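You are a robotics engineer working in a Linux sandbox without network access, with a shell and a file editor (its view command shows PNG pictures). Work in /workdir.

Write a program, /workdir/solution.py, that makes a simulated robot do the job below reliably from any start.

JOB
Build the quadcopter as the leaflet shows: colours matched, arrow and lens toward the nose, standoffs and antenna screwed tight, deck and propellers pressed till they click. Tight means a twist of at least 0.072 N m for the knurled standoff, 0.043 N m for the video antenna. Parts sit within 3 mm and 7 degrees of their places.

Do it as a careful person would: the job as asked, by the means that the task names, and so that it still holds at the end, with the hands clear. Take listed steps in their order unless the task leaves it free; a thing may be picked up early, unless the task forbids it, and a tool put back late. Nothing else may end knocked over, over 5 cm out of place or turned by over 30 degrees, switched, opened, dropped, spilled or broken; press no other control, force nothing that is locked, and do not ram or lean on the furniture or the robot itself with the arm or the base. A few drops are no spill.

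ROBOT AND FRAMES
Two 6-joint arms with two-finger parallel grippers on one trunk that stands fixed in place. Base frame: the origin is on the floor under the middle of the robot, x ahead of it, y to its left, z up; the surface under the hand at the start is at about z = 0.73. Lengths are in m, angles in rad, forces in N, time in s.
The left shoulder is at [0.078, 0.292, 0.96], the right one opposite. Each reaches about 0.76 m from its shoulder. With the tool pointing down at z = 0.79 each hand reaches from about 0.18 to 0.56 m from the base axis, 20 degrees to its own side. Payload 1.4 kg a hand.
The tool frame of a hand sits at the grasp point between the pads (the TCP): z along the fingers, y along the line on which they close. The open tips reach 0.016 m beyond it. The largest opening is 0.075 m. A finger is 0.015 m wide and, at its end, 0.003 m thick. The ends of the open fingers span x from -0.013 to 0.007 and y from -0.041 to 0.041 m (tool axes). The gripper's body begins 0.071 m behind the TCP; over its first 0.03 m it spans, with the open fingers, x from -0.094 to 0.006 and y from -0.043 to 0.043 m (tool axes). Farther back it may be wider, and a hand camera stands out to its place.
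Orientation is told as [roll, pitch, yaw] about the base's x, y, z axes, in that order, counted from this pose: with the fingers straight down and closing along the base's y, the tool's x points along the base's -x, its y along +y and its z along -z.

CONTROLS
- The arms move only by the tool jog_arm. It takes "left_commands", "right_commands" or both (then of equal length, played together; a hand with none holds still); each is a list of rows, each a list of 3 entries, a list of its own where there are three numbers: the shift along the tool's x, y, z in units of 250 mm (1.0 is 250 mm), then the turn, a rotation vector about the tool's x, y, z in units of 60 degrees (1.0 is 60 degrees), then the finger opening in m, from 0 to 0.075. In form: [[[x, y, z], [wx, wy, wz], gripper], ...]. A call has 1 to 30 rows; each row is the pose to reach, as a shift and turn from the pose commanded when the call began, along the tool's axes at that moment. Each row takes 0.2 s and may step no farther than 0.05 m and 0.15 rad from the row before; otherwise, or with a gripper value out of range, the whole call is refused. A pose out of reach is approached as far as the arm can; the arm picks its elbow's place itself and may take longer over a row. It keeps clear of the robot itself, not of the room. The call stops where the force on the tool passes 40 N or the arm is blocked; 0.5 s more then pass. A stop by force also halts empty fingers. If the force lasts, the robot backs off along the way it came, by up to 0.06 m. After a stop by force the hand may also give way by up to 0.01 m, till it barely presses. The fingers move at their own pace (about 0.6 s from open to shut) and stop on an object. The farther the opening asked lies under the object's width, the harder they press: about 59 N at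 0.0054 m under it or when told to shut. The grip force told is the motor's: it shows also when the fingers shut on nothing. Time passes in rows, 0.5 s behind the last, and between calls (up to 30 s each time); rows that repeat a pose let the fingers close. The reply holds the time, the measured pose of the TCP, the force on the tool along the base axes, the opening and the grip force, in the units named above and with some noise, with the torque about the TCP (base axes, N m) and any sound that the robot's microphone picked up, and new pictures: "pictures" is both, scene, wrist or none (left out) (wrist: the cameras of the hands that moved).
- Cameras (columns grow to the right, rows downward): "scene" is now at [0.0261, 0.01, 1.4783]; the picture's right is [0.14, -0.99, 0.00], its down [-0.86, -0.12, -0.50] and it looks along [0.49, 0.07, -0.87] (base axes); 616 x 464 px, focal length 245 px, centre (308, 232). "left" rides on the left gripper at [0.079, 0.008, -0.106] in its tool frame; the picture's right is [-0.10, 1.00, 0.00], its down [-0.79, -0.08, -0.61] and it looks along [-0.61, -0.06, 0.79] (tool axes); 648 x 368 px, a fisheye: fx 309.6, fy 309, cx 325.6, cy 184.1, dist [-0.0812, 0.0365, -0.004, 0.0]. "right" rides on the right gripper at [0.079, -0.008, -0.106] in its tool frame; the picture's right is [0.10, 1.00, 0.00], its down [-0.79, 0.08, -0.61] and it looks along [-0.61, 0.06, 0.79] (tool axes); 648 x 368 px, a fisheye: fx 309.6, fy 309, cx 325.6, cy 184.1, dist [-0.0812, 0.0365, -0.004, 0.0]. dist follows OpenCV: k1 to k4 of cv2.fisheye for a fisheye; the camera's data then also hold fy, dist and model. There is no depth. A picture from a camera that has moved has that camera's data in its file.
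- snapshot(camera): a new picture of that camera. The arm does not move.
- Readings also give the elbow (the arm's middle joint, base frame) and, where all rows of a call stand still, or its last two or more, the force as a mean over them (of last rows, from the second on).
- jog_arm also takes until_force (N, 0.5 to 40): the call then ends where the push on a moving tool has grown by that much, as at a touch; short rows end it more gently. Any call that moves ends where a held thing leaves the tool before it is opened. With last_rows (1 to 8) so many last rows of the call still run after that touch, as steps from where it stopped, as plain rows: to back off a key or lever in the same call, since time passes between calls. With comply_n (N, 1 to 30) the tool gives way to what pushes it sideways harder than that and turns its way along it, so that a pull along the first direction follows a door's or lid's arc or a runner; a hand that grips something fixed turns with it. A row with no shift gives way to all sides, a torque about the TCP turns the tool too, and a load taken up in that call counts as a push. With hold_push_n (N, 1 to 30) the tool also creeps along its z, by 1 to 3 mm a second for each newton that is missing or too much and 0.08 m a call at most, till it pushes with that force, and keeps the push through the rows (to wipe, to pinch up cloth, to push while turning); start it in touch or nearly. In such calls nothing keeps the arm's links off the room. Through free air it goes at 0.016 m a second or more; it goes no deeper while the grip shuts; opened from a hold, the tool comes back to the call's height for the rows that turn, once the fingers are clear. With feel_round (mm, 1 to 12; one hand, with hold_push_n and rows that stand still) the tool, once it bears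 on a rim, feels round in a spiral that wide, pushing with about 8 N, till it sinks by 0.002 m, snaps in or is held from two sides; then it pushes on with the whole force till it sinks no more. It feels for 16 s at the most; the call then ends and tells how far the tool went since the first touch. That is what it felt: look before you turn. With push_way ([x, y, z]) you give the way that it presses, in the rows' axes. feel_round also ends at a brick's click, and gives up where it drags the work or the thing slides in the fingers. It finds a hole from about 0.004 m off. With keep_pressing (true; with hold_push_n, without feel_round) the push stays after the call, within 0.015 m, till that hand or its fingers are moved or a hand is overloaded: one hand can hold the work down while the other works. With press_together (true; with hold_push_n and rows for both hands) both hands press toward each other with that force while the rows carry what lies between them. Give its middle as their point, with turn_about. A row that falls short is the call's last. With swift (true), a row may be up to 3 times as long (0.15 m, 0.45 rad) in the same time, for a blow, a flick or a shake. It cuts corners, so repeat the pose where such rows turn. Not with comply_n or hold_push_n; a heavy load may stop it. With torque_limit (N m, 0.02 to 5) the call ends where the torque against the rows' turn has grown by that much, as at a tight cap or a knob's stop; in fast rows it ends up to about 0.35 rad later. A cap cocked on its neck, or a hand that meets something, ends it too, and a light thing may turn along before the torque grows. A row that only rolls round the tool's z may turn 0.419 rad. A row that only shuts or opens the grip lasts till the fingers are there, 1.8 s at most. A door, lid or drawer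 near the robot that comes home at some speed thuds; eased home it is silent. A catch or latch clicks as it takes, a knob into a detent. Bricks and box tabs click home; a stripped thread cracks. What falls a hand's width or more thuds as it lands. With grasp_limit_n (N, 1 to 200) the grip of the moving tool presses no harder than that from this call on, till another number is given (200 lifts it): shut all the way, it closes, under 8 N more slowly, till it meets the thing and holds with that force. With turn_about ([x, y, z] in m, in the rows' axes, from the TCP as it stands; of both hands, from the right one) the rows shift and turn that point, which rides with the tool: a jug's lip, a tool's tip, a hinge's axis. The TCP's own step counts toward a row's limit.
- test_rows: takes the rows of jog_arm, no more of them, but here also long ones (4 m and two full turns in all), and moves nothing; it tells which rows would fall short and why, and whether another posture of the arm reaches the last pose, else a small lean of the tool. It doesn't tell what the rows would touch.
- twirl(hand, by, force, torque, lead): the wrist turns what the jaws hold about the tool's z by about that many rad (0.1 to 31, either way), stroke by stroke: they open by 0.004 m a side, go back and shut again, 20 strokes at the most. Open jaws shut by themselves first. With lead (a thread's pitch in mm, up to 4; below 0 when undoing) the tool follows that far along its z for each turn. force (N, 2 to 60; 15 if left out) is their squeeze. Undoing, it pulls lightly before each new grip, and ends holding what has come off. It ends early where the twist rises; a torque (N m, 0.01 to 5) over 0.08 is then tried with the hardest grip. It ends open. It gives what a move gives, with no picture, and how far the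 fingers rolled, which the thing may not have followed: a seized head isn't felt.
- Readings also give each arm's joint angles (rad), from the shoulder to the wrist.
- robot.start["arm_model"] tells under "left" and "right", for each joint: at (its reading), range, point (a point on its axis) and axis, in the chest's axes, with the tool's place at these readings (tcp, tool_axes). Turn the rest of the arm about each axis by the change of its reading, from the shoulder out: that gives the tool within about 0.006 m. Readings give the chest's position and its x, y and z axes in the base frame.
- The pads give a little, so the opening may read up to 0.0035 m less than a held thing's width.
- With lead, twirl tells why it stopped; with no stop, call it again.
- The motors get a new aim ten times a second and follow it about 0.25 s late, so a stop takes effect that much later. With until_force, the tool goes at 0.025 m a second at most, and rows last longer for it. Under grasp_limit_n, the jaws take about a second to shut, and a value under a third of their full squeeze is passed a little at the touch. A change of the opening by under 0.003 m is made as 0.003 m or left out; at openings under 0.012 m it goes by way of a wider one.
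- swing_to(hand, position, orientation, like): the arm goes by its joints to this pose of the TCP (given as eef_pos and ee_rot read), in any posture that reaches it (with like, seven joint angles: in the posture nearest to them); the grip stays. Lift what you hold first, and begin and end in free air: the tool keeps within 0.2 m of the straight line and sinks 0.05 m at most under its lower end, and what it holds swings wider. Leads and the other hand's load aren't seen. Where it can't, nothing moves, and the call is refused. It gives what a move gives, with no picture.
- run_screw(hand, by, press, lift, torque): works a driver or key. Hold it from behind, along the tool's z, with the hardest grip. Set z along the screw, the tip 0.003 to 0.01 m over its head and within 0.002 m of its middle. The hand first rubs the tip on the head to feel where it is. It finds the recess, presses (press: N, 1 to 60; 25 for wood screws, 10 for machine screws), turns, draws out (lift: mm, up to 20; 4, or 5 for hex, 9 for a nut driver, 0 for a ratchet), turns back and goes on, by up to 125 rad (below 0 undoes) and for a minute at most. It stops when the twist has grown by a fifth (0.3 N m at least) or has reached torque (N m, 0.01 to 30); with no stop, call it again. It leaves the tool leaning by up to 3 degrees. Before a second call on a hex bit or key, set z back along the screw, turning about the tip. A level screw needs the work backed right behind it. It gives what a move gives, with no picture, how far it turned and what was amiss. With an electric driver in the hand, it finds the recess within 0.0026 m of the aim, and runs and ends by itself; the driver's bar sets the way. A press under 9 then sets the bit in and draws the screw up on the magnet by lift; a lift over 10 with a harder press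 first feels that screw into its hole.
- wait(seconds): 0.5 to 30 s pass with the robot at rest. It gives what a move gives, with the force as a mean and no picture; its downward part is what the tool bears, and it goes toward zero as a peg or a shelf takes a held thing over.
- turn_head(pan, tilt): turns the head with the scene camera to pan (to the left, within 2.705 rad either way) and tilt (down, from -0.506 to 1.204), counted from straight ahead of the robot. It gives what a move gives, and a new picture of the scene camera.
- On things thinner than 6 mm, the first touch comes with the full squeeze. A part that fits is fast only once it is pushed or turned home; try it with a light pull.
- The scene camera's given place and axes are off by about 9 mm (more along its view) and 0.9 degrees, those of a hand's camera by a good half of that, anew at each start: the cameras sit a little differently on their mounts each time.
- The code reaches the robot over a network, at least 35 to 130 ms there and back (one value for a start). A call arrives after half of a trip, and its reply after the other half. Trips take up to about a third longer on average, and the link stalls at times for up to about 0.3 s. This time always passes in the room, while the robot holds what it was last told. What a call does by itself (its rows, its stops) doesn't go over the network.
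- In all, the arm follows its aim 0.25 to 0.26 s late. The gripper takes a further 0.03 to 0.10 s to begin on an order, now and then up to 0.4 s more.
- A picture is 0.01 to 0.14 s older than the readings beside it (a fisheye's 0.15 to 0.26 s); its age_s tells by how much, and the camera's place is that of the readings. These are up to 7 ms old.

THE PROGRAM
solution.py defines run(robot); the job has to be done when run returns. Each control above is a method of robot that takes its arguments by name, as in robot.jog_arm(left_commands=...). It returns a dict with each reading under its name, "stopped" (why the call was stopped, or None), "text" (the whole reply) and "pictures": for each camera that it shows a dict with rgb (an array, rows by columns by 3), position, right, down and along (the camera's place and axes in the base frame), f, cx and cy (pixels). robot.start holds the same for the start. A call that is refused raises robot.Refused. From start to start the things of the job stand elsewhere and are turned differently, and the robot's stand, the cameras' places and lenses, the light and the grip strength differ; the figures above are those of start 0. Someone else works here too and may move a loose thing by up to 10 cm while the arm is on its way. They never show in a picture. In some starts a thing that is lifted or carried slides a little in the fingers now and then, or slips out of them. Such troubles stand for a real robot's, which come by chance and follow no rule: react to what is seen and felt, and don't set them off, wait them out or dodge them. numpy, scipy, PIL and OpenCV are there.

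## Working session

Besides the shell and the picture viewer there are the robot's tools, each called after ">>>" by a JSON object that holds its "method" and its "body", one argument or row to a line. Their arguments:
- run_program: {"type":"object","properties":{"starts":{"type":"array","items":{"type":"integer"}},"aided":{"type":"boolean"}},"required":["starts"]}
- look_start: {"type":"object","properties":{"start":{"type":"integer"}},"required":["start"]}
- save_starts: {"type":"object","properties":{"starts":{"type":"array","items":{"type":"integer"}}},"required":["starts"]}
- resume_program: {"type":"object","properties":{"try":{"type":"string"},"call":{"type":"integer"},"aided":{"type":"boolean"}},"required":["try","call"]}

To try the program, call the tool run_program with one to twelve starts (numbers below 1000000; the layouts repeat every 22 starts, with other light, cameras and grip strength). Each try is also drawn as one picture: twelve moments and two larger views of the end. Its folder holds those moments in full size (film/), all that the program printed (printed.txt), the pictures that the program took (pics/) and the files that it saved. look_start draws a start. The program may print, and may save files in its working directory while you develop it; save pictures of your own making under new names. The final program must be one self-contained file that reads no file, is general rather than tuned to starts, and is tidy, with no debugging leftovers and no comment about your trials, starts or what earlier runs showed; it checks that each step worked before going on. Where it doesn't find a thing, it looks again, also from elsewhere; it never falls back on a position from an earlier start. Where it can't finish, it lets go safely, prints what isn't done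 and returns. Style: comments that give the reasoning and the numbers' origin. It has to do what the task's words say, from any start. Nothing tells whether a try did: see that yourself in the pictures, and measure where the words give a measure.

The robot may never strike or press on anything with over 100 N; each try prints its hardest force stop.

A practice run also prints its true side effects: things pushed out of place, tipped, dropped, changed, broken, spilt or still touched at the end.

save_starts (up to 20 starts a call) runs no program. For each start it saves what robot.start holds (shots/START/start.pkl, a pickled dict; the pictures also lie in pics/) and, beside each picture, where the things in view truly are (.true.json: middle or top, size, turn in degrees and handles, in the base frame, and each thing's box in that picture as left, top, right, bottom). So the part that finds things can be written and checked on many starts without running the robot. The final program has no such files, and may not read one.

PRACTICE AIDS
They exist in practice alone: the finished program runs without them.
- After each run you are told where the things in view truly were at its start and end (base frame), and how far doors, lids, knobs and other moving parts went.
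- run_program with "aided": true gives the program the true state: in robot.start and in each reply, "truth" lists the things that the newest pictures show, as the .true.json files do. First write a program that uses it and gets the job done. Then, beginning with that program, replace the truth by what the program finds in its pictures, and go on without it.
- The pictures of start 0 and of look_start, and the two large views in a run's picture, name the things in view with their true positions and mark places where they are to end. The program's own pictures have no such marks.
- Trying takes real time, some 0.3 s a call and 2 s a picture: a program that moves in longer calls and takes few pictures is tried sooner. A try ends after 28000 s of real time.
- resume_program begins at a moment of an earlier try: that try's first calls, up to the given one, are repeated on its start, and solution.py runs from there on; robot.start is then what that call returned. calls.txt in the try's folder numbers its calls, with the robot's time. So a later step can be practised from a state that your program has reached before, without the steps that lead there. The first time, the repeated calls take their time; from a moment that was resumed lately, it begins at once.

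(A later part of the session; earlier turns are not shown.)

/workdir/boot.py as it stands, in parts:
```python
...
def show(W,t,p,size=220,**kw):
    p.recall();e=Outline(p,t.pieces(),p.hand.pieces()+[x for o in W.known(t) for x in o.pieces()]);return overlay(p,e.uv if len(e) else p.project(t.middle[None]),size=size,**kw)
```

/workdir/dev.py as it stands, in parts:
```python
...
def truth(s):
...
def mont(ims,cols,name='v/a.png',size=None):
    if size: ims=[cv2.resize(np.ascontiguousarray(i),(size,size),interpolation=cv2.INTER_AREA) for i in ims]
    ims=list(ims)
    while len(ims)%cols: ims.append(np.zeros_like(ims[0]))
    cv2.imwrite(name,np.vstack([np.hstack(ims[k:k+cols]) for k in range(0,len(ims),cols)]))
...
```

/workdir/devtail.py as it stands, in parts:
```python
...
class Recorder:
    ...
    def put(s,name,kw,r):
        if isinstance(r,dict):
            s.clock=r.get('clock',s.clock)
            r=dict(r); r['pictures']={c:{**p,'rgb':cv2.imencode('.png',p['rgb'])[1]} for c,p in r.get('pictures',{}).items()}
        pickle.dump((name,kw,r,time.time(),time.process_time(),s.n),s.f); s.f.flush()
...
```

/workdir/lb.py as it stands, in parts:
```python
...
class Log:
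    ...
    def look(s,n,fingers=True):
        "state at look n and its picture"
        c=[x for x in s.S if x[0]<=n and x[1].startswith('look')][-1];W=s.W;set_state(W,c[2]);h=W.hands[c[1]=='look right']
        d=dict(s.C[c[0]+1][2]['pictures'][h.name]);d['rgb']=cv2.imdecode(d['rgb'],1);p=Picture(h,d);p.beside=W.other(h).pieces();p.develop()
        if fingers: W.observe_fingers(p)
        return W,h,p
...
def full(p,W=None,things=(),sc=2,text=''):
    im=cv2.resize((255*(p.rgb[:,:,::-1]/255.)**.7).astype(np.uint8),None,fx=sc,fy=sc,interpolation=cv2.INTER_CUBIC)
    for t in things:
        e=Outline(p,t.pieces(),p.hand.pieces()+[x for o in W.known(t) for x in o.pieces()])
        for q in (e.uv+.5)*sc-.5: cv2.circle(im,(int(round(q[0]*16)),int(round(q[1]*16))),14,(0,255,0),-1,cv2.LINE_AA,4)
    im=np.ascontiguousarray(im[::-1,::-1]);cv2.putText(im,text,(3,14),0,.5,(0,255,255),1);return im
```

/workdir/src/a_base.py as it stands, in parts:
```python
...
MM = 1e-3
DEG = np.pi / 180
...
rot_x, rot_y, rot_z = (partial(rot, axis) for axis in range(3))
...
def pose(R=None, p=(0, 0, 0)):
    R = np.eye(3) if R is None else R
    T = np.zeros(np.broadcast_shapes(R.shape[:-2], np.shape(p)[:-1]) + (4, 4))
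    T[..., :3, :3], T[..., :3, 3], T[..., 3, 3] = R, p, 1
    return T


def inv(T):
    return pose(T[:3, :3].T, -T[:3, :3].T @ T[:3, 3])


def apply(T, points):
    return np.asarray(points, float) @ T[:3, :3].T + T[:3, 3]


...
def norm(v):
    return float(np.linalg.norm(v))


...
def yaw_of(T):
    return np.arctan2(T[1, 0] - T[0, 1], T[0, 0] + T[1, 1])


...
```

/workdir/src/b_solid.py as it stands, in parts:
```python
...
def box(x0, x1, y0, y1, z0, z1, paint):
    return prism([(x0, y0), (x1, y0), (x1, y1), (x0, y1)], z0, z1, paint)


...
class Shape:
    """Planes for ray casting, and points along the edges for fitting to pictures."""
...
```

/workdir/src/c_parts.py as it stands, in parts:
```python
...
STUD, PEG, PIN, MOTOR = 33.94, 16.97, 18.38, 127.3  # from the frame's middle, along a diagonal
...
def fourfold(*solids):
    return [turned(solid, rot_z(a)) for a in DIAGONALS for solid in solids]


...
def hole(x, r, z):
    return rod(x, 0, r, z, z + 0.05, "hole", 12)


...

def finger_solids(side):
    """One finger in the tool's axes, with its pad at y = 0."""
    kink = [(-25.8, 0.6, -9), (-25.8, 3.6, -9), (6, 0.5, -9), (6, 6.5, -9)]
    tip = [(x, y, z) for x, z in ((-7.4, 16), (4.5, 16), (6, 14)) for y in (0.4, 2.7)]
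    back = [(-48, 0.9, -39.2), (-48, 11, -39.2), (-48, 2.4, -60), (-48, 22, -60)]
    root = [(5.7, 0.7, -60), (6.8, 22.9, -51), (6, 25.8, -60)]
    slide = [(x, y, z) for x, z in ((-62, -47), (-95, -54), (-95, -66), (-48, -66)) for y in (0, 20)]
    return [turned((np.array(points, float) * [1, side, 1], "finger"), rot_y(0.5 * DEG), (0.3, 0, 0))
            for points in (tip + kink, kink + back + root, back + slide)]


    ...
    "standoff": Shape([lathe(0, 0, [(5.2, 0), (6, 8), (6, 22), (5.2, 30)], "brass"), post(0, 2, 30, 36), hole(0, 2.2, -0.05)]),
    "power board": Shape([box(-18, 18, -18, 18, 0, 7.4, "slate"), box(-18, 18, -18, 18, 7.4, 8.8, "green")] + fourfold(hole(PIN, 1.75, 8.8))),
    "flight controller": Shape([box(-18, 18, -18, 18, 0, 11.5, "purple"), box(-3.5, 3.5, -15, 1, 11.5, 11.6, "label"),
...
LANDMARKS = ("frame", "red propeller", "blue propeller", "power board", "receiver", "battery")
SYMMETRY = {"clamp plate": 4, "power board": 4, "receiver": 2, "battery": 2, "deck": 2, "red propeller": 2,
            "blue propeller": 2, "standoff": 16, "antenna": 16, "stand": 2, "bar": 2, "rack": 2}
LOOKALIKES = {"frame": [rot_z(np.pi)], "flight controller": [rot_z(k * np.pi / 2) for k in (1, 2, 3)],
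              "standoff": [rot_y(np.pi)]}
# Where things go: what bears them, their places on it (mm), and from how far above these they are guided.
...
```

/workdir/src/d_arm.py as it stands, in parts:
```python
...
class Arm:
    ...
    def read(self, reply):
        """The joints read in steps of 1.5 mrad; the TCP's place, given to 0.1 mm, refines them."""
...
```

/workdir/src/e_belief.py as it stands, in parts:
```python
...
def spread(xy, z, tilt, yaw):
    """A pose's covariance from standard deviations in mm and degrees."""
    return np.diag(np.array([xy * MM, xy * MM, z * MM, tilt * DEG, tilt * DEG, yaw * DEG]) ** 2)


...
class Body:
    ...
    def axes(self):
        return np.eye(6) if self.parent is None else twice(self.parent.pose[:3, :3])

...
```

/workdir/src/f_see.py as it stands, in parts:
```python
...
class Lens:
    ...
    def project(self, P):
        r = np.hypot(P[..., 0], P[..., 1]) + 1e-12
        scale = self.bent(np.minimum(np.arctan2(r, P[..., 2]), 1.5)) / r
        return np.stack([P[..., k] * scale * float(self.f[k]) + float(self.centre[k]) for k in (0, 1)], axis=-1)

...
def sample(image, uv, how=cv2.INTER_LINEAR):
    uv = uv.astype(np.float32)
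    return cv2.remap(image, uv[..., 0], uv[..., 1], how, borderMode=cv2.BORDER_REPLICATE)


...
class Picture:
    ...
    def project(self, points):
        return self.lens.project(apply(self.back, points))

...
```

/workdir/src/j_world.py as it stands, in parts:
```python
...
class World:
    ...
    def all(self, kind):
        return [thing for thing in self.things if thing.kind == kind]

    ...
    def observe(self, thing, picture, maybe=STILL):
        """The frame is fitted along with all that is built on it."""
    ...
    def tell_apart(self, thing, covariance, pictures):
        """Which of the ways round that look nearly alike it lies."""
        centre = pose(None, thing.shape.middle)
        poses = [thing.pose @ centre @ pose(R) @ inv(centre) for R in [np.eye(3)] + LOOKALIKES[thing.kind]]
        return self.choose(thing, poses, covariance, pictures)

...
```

View /workdir/v/a.png

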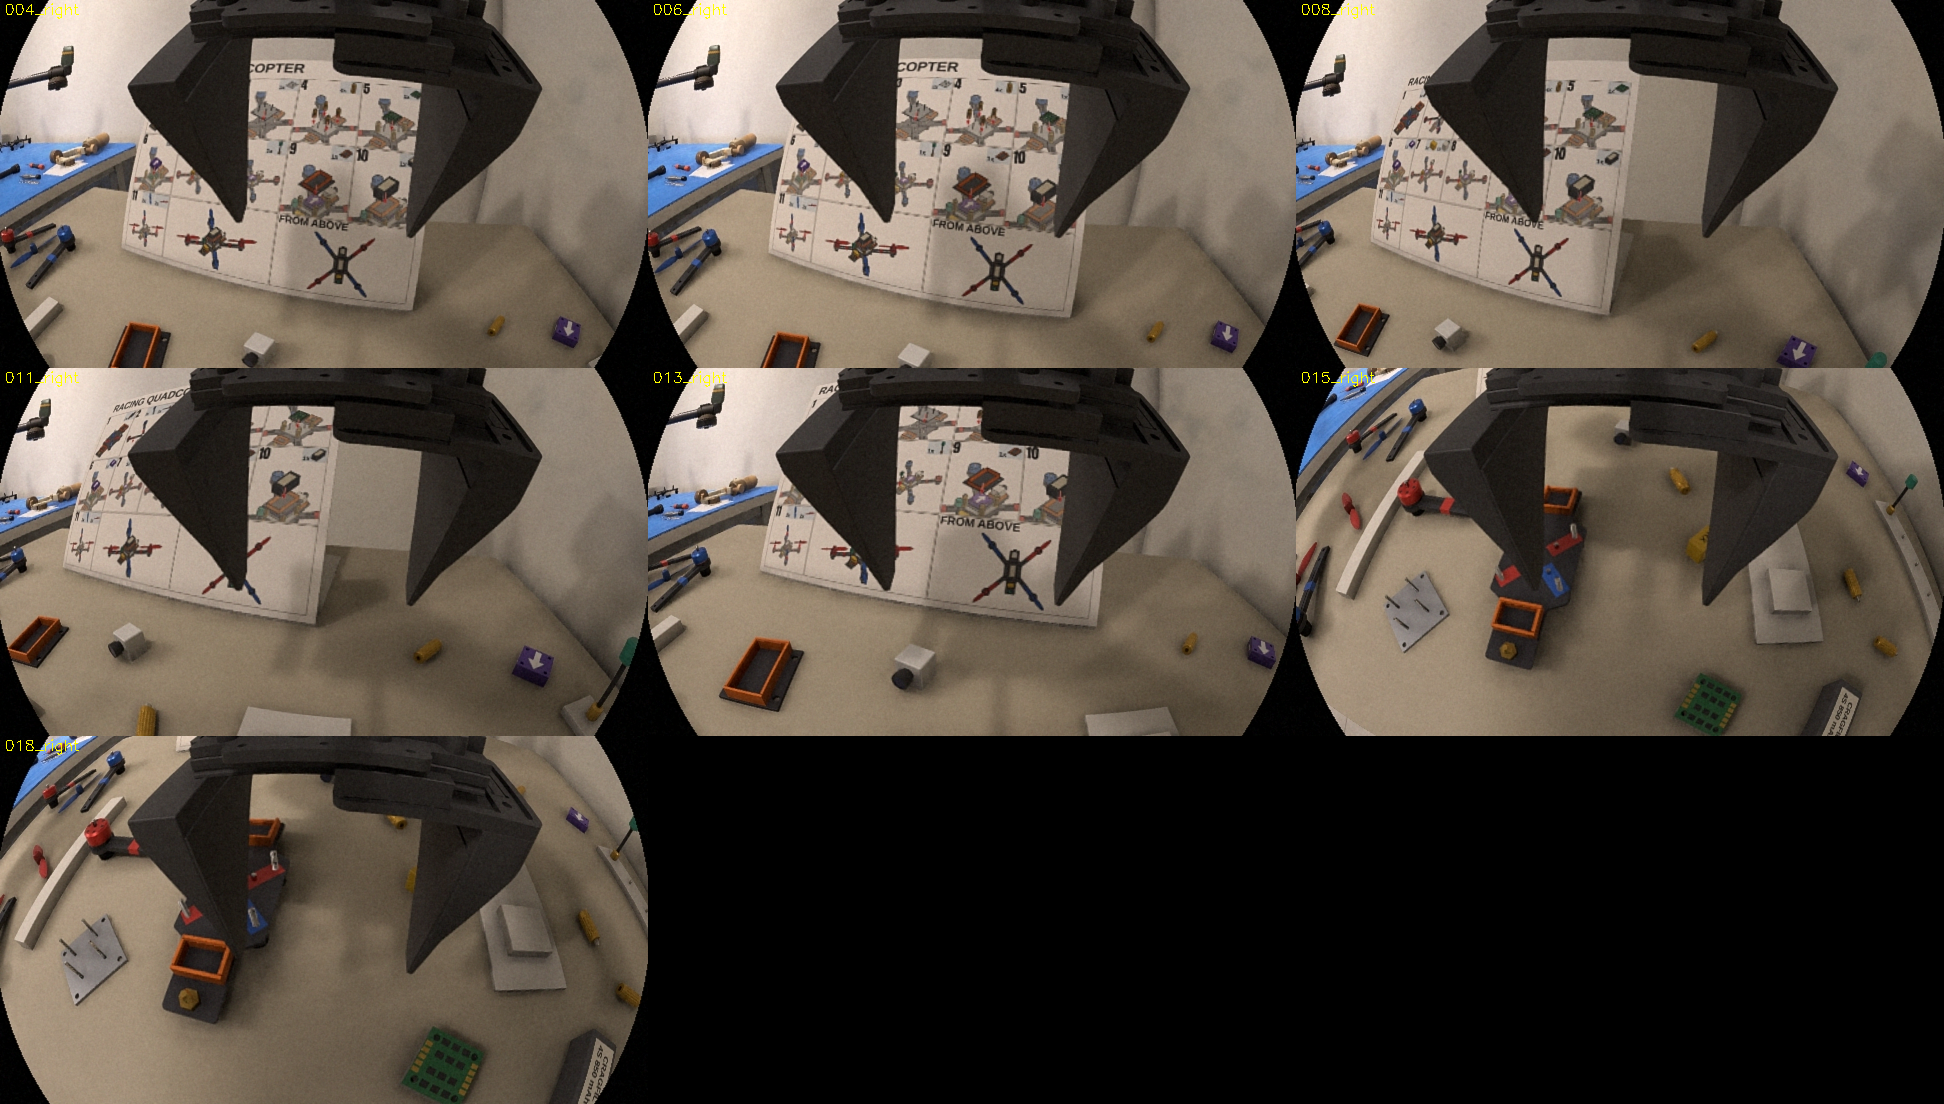

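```bash
cd /workdir && cat > t4.py <<'E'
exec(open('boot.py').read())
ims=[]
for f,x,y in(('008',292,113),('011',296,52),('004',392,113),('008',285,195)):
    im=cv2.imread(f'runs/003_start0/pics/{f}_right.png')[::-1,::-1][y-36:y+36,x-36:x+36];ims.append(cv2.resize(cv2.convertScaleAbs(im,alpha=1.4),None,fx=5,fy=5,interpolation=cv2.INTER_CUBIC))
mont(ims,4)
print([(s,[ (k,round(yaw_of(T)/DEG)) for k,T,_ in truth(s) if k=='power board']) for s in (0,13)])
E
./py t4.py
```

```text
[(0, [('power board', -119)]), (13, [('power board', -81)])]
```

View /workdir/v/a.png

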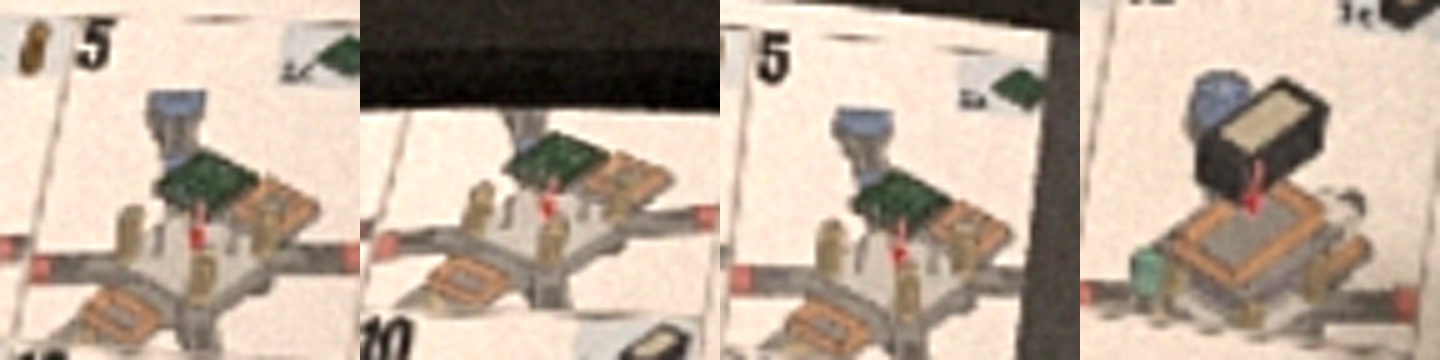

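```bash
cd /workdir && python3 - <<'E'
p='src/c_parts.py';s=open(p).read()
s=s.replace('''def finger_solids(side):''','''def power_board_solids():
    chips = [box(x - 2.4, x + 2.4, y - 1.8, y + 1.8, 8.8, 8.9, "pack") for x in (-7, 0, 7) for y in (-13.5, -4.8, 4.8, 13.5)]
    pads = [box(x - 2, x + 2, y - 1.5, y + 1.5, 8.8, 8.9, "brass") for x in (-15.8, 15.8) for y in (-8, -4, 0, 4, 8)]
    return [box(-18, 18, -18, 18, 0, 7.4, "slate"), box(-18, 18, -18, 18, 7.4, 8.8, "green")] + chips + pads + fourfold(hole(PIN, 1.75, 8.8))


def finger_solids(side):''')
s=s.replace('''Shape([box(-18, 18, -18, 18, 0, 7.4, "slate"), box(-18, 18, -18, 18, 7.4, 8.8, "green")] + fourfold(hole(PIN, 1.75, 8.8))),''','Shape(power_board_solids()),')
s=s.replace('"power board": 4, "receiver": 2','"power board": 2, "receiver": 2')
s=s.replace('''              "standoff": [rot_y(np.pi)]}''','''              "power board": [rot_z(np.pi / 2)], "standoff": [rot_y(np.pi)]}''')
open(p,'w').write(s)
E
cat >> lb.py <<'E'
def ortho(p,T,half,z=0,size=400,grid=5,axes=(0,1),centre=(0,0)):
    u,v=np.meshgrid(np.linspace(-half,half,size)+centre[0],np.linspace(half,-half,size)+centre[1]);P=np.full((size,size,3),z,float);P[...,axes[0]]=u;P[...,axes[1]]=v
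    im=sample(p.rgb,p.project(apply(T,P*MM)),cv2.INTER_CUBIC)[...,::-1];im=(255*(im/max(1.,np.percentile(im,99))).clip(0,1)**.8).astype(np.uint8)
    for a in np.arange(-200,200,grid):
        for b in np.arange(-200,200,grid):
            x,y=(a-centre[0]+half)/(2*half)*(size-1),(half-b+centre[1])/(2*half)*(size-1)
            if 0<=x<size and 0<=y<size: cv2.circle(im,(int(round(x)),int(round(y))),1 if a or b else 3,(0,0,255) if a%10==0 and b%10==0 else (255,255,0),-1)
    return im
E
cat > t4.py <<'E'
exec(open('lb.py').read())
ims=[]
for run,n in (('010_57',52),('010_57',54),('010_44',200)):
    L=Log(run);W,h,p=L.look(n);t=W.all('power board')[0];print(W.tell_apart(t,spread(4,1,1,4),[p]),yaw_of(t.pose)/DEG);ims.append(ortho(p,t.pose,22,8.8))
mont(ims,3)
E
./py t4.py
```

```text
0.5788691295795954 99.23055599465866
0.0 9.937362672422875
0.506323329759183 -0.08098483808410255
```

View /workdir/v/a.png

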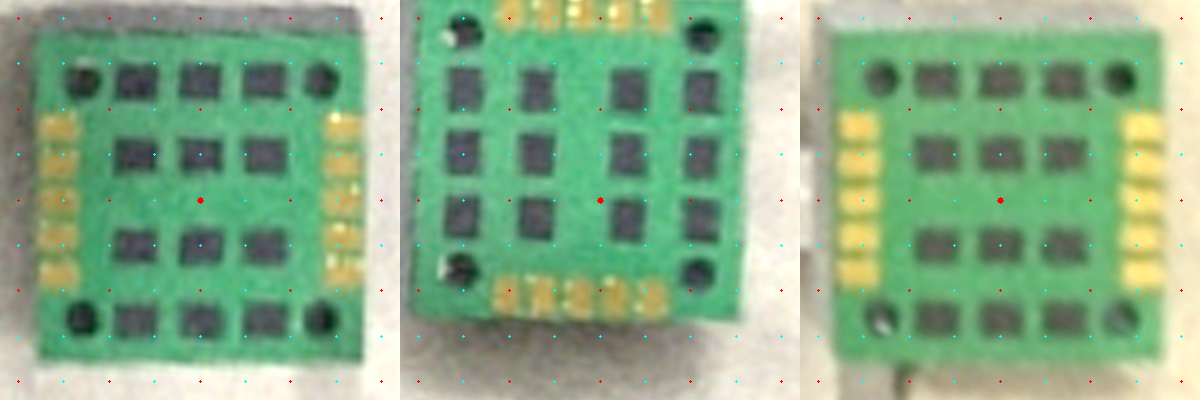

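```bash
cd /workdir && cat learn.py learn2.py | head -70; cat > t4.py <<'E'
exec(open('lb.py').read())
ims=[];L=Log('010_58')
for n in (57,64,71):
    W,h,p=L.look(n);t=min(W.all('standoff'),key=lambda t:norm(t.middle-h.pose[:3,3]));c=pose(None,(0,0,.015))
    t.put(t.parent,t.pose@c@pose(rot_y(np.pi))@inv(c),spread(2,.5,1,3));f=W.observe(t,p);print(f.quality,f.support,f.paints);ims.append(show(W,t,p,400,half=42))
    e=apply(inv(t.pose),p.eye);T=t.pose@pose(rot_z(np.arctan2(e[1],e[0])+np.pi/2));ims.append(ortho(p,T,22,0,axes=(0,2),centre=(0,18),grid=5))
mont(ims[::2]+ims[1::2],3)
E
./py t4.py
```

```text
exec(open('boot.py').read())
D={};Q={}
for s in map(int,sys.argv[2:]):
    W,pics=reload(s)
    b=W.all('battery')[0];T=[t for t in truth(s) if t[0]=='battery'][0][1];b.found=W.choose(b,[T],spread(8,2,1,3),pics)>0;b.quality=.7
    for t in W.known(W.leaflet):
        if t.quality<.55: continue
        for p in W.views(t,pics)[:3]:
            f=W.observe(t,p)
            if f.quality>GOOD:
                Q.setdefault(t.kind,[]).append((f.support,f.paints))
                p.recall();D.setdefault(t.kind,[]).append(pixels(p,t.pieces(),p.hand.pieces()+p.beside+[x for o in W.known(t) for x in o.pieces()]))
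pickle.dump((D,Q),open(f'v/px{sys.argv[1]}.pkl','wb'))
exec(open('boot.py').read())
D={};Q={}
for k in (0,1):
    d,q=pickle.load(open(f'v/px{k}.pkl','rb'))
    for kind in d: D.setdefault(kind,[]).extend(d[kind]);Q.setdefault(kind,[]).extend(q[kind])
names=list(PAINTS);np.set_printoptions(precision=3)
for kind in D:
    X=np.vstack(D[kind]);print(kind,np.mean(Q[kind],0))
    for pa in np.unique(X[:,0]).astype(int):
        x=X[X[:,0]==pa]
        if len(x)<150: continue
        top=x[x[:,1]>.7,2];side=x[x[:,1]<.4,2];h=np.median(x[:,3:],0);u=unit(h);sd=lambda v:(np.percentile(v,88)-np.percentile(v,12))/2.35 if len(v)>20 else 0
        print('   %-7s'%names[pa],len(x),np.array([np.median(top) if len(top) else 0,np.median(side) if len(side) else 0,sd(top),*h,sd(x[:,3:]@u),sd(x[:,3:]@[-u[1],u[0]])]),TONES[pa])
0.6038958881943947 0.5661172030285441 0.6441956574135566
0.6320476996893712 0.6681714919278491 0.5978768916494913
0.6143884080236915 0.578936930203251 0.6520107739220647
```

View /workdir/v/a.png

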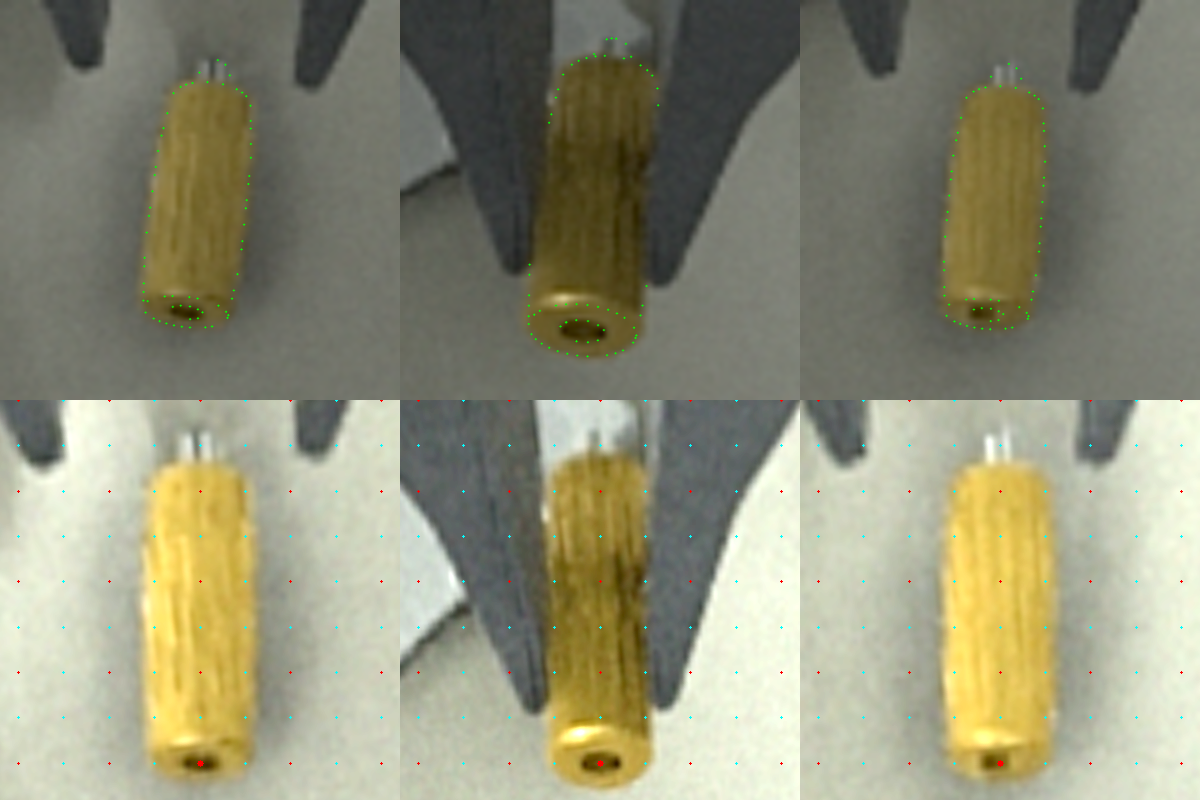

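```bash
cd /workdir && ls -la . src runs && wc -l src/*.py
```

```text
.:
total 300
drwxr-xr-x 11 agent agent   4096 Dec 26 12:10 .
drwxr-xr-x 22 root  root    4096 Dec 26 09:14 ..
drwx------  3 agent agent   4096 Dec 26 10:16 .config
drwxr-xr-x  2 agent agent   4096 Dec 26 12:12 __pycache__
-rw-r--r--  1 agent agent   2881 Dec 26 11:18 boot.py
-rw-r--r--  1 agent agent    680 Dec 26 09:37 crop.py
-rw-r--r--  1 agent agent   1967 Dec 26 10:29 dev.py
-rw-r--r--  1 agent agent   4556 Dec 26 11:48 devtail.py
-rw-r--r--  1 agent agent   1246 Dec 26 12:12 ex.py
-rw-r--r--  1 agent agent   1922 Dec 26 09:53 ex1.py
-rw-r--r--  1 agent agent   1665 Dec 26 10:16 ex2.py
-rw-r--r--  1 agent agent   2535 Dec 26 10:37 ex3.py
-rw-r--r--  1 agent agent     63 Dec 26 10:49 ex4.py
-rw-r--r--  1 agent agent   3945 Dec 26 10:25 fing.py
-rw-r--r--  1 agent agent   3170 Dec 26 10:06 fitp.py
-rw-r--r--  1 agent agent   4610 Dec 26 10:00 geo.py
-rw-r--r--  1 agent agent    660 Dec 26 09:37 grid.py
-rw-r--r--  1 agent agent   1710 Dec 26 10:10 kerr.py
-rw-r--r--  1 agent agent    764 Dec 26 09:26 kin0.py
-rw-r--r--  1 agent agent   2330 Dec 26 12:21 lb.py
-rw-r--r--  1 agent agent    666 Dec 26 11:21 learn.py
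-rw-r--r--  1 agent agent    764 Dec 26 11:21 learn2.py
-rw-r--r--  1 agent agent   3673 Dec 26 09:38 lib0.py
-rw-r--r--  1 agent agent    463 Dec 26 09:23 lst.py
-rw-r--r--  1 agent agent   6119 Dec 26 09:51 meas.py
-rwxr-xr-x  1 agent agent    110 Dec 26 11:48 mk
-rw-r--r--  1 agent agent   1051 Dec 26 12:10 mo.py
-rw-r--r--  1 agent agent   3337 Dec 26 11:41 mock.py
-rw-r--r--  1 agent agent    692 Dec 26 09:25 mont.py
drwxr-xr-x  2 agent agent   4096 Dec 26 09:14 pics
-rwxr-xr-x  1 agent agent    172 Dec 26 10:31 py
-rw-r--r--  1 agent agent    346 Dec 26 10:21 rd.py
-rw-r--r--  1 agent agent    714 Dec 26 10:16 rec.py
drwxr-xr-x 41 agent agent   4096 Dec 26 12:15 runs
drwxr-xr-x 22 agent agent   4096 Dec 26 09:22 shots
-rw-r--r--  1 agent agent 108283 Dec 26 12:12 solution.py
drwxr-xr-x  2 agent agent   4096 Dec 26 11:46 src
drwxr-xr-x  2 agent agent   4096 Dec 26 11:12 src_bak1
drwxr-xr-x  3 agent agent   4096 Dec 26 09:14 start0
-rw-r--r--  1 agent agent    685 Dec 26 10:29 t.py
-rw-r--r--  1 agent agent    218 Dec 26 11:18 t2.py
-rw-r--r--  1 agent agent   2835 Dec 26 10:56 t3.py
-rw-r--r--  1 agent agent    512 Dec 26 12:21 t4.py
-rw-r--r--  1 agent agent    484 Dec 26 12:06 tm.py
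drwxr-xr-x  2 agent agent   4096 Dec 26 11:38 v

runs:
total 164
drwxr-xr-x 41 agent agent 4096 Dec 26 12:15 .
drwxr-xr-x 11 agent agent 4096 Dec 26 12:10 ..
drwxr-xr-x  3 agent agent 4096 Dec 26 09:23 002_start1
drwxr-xr-x  4 agent agent 4096 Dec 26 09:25 003_start0
drwxr-xr-x  4 agent agent 4096 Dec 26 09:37 004_start7
drwxr-xr-x  4 agent agent 4096 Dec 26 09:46 005_start12
drwxr-xr-x  4 agent agent 4096 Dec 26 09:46 005_start34
drwxr-xr-x  4 agent agent 4096 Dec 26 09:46 005_start56
drwxr-xr-x  4 agent agent 4096 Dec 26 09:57 006_start7
drwxr-xr-x  4 agent agent 4096 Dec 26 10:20 007_start0
drwxr-xr-x  4 agent agent 4096 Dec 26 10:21 007_start1
drwxr-xr-x  4 agent agent 4096 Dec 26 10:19 007_start10
drwxr-xr-x  4 agent agent 4096 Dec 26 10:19 007_start11
drwxr-xr-x  4 agent agent 4096 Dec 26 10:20 007_start2
drwxr-xr-x  4 agent agent 4096 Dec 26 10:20 007_start3
drwxr-xr-x  4 agent agent 4096 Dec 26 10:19 007_start4
drwxr-xr-x  4 agent agent 4096 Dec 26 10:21 007_start5
drwxr-xr-x  4 agent agent 4096 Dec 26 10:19 007_start6
drwxr-xr-x  4 agent agent 4096 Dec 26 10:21 007_start7
drwxr-xr-x  4 agent agent 4096 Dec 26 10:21 007_start8
drwxr-xr-x  4 agent agent 4096 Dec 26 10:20 007_start9
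drwxr-xr-x  4 agent agent 4096 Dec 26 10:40 008_start1
drwxr-xr-x  4 agent agent 4096 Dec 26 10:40 008_start11
drwxr-xr-x  4 agent agent 4096 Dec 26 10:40 008_start5
drwxr-xr-x  4 agent agent 4096 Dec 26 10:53 009_start44
drwxr-xr-x  4 agent agent 4096 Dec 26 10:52 009_start45
drwxr-xr-x  4 agent agent 4096 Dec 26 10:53 009_start46
drwxr-xr-x  4 agent agent 4096 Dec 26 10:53 009_start47
drwxr-xr-x  4 agent agent 4096 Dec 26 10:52 009_start48
drwxr-xr-x  4 agent agent 4096 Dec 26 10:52 009_start49
drwxr-xr-x  4 agent agent 4096 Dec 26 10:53 009_start57
drwxr-xr-x  4 agent agent 4096 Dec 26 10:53 009_start58
drwxr-xr-x  4 agent agent 4096 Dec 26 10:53 009_start59
drwxr-xr-x  4 agent agent 4096 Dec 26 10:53 009_start60
drwxr-xr-x  4 agent agent 4096 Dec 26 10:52 009_start61
drwxr-xr-x  4 agent agent 4096 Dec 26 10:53 009_start62
drwxr-xr-x  4 agent agent 4096 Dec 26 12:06 010_start44
drwxr-xr-x  4 agent agent 4096 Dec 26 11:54 010_start57
drwxr-xr-x  4 agent agent 4096 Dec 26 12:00 010_start58
drwxr-xr-x  4 agent agent 4096 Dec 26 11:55 010_start62
drwxr-xr-x  4 agent agent 4096 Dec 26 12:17 011_start1

src:
total 144
drwxr-xr-x  2 agent agent  4096 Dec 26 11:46 .
drwxr-xr-x 11 agent agent  4096 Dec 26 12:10 ..
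-rw-r--r--  1 agent agent  2484 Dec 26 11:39 a_base.py
-rw-r--r--  1 agent agent  1604 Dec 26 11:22 b_paint.py
-rw-r--r--  1 agent agent  5128 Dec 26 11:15 b_solid.py
-rw-r--r--  1 agent agent  8643 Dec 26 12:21 c_parts.py
-rw-r--r--  1 agent agent  6874 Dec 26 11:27 d_arm.py
-rw-r--r--  1 agent agent  7025 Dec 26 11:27 e_belief.py
-rw-r--r--  1 agent agent 14397 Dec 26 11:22 f_see.py
-rw-r--r--  1 agent agent  8517 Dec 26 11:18 g_find.py
-rw-r--r--  1 agent agent  6415 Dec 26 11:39 h_ground.py
-rw-r--r--  1 agent agent  5113 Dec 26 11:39 i_grips.py
-rw-r--r--  1 agent agent  9484 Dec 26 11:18 j_world.py
-rw-r--r--  1 agent agent 10951 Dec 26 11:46 k_plan.py
-rw-r--r--  1 agent agent  7026 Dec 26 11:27 l_drive.py
-rw-r--r--  1 agent agent  4751 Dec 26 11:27 m_handle.py
-rw-r--r--  1 agent agent  4423 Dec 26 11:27 n_build.py
    97 src/a_base.py
    29 src/b_paint.py
   100 src/b_solid.py
   136 src/c_parts.py
   128 src/d_arm.py
   183 src/e_belief.py
   267 src/f_see.py
   147 src/g_find.py
   122 src/h_ground.py
    94 src/i_grips.py
   182 src/j_world.py
   189 src/k_plan.py
   146 src/l_drive.py
    97 src/m_handle.py
    95 src/n_build.py
  2012 total
```

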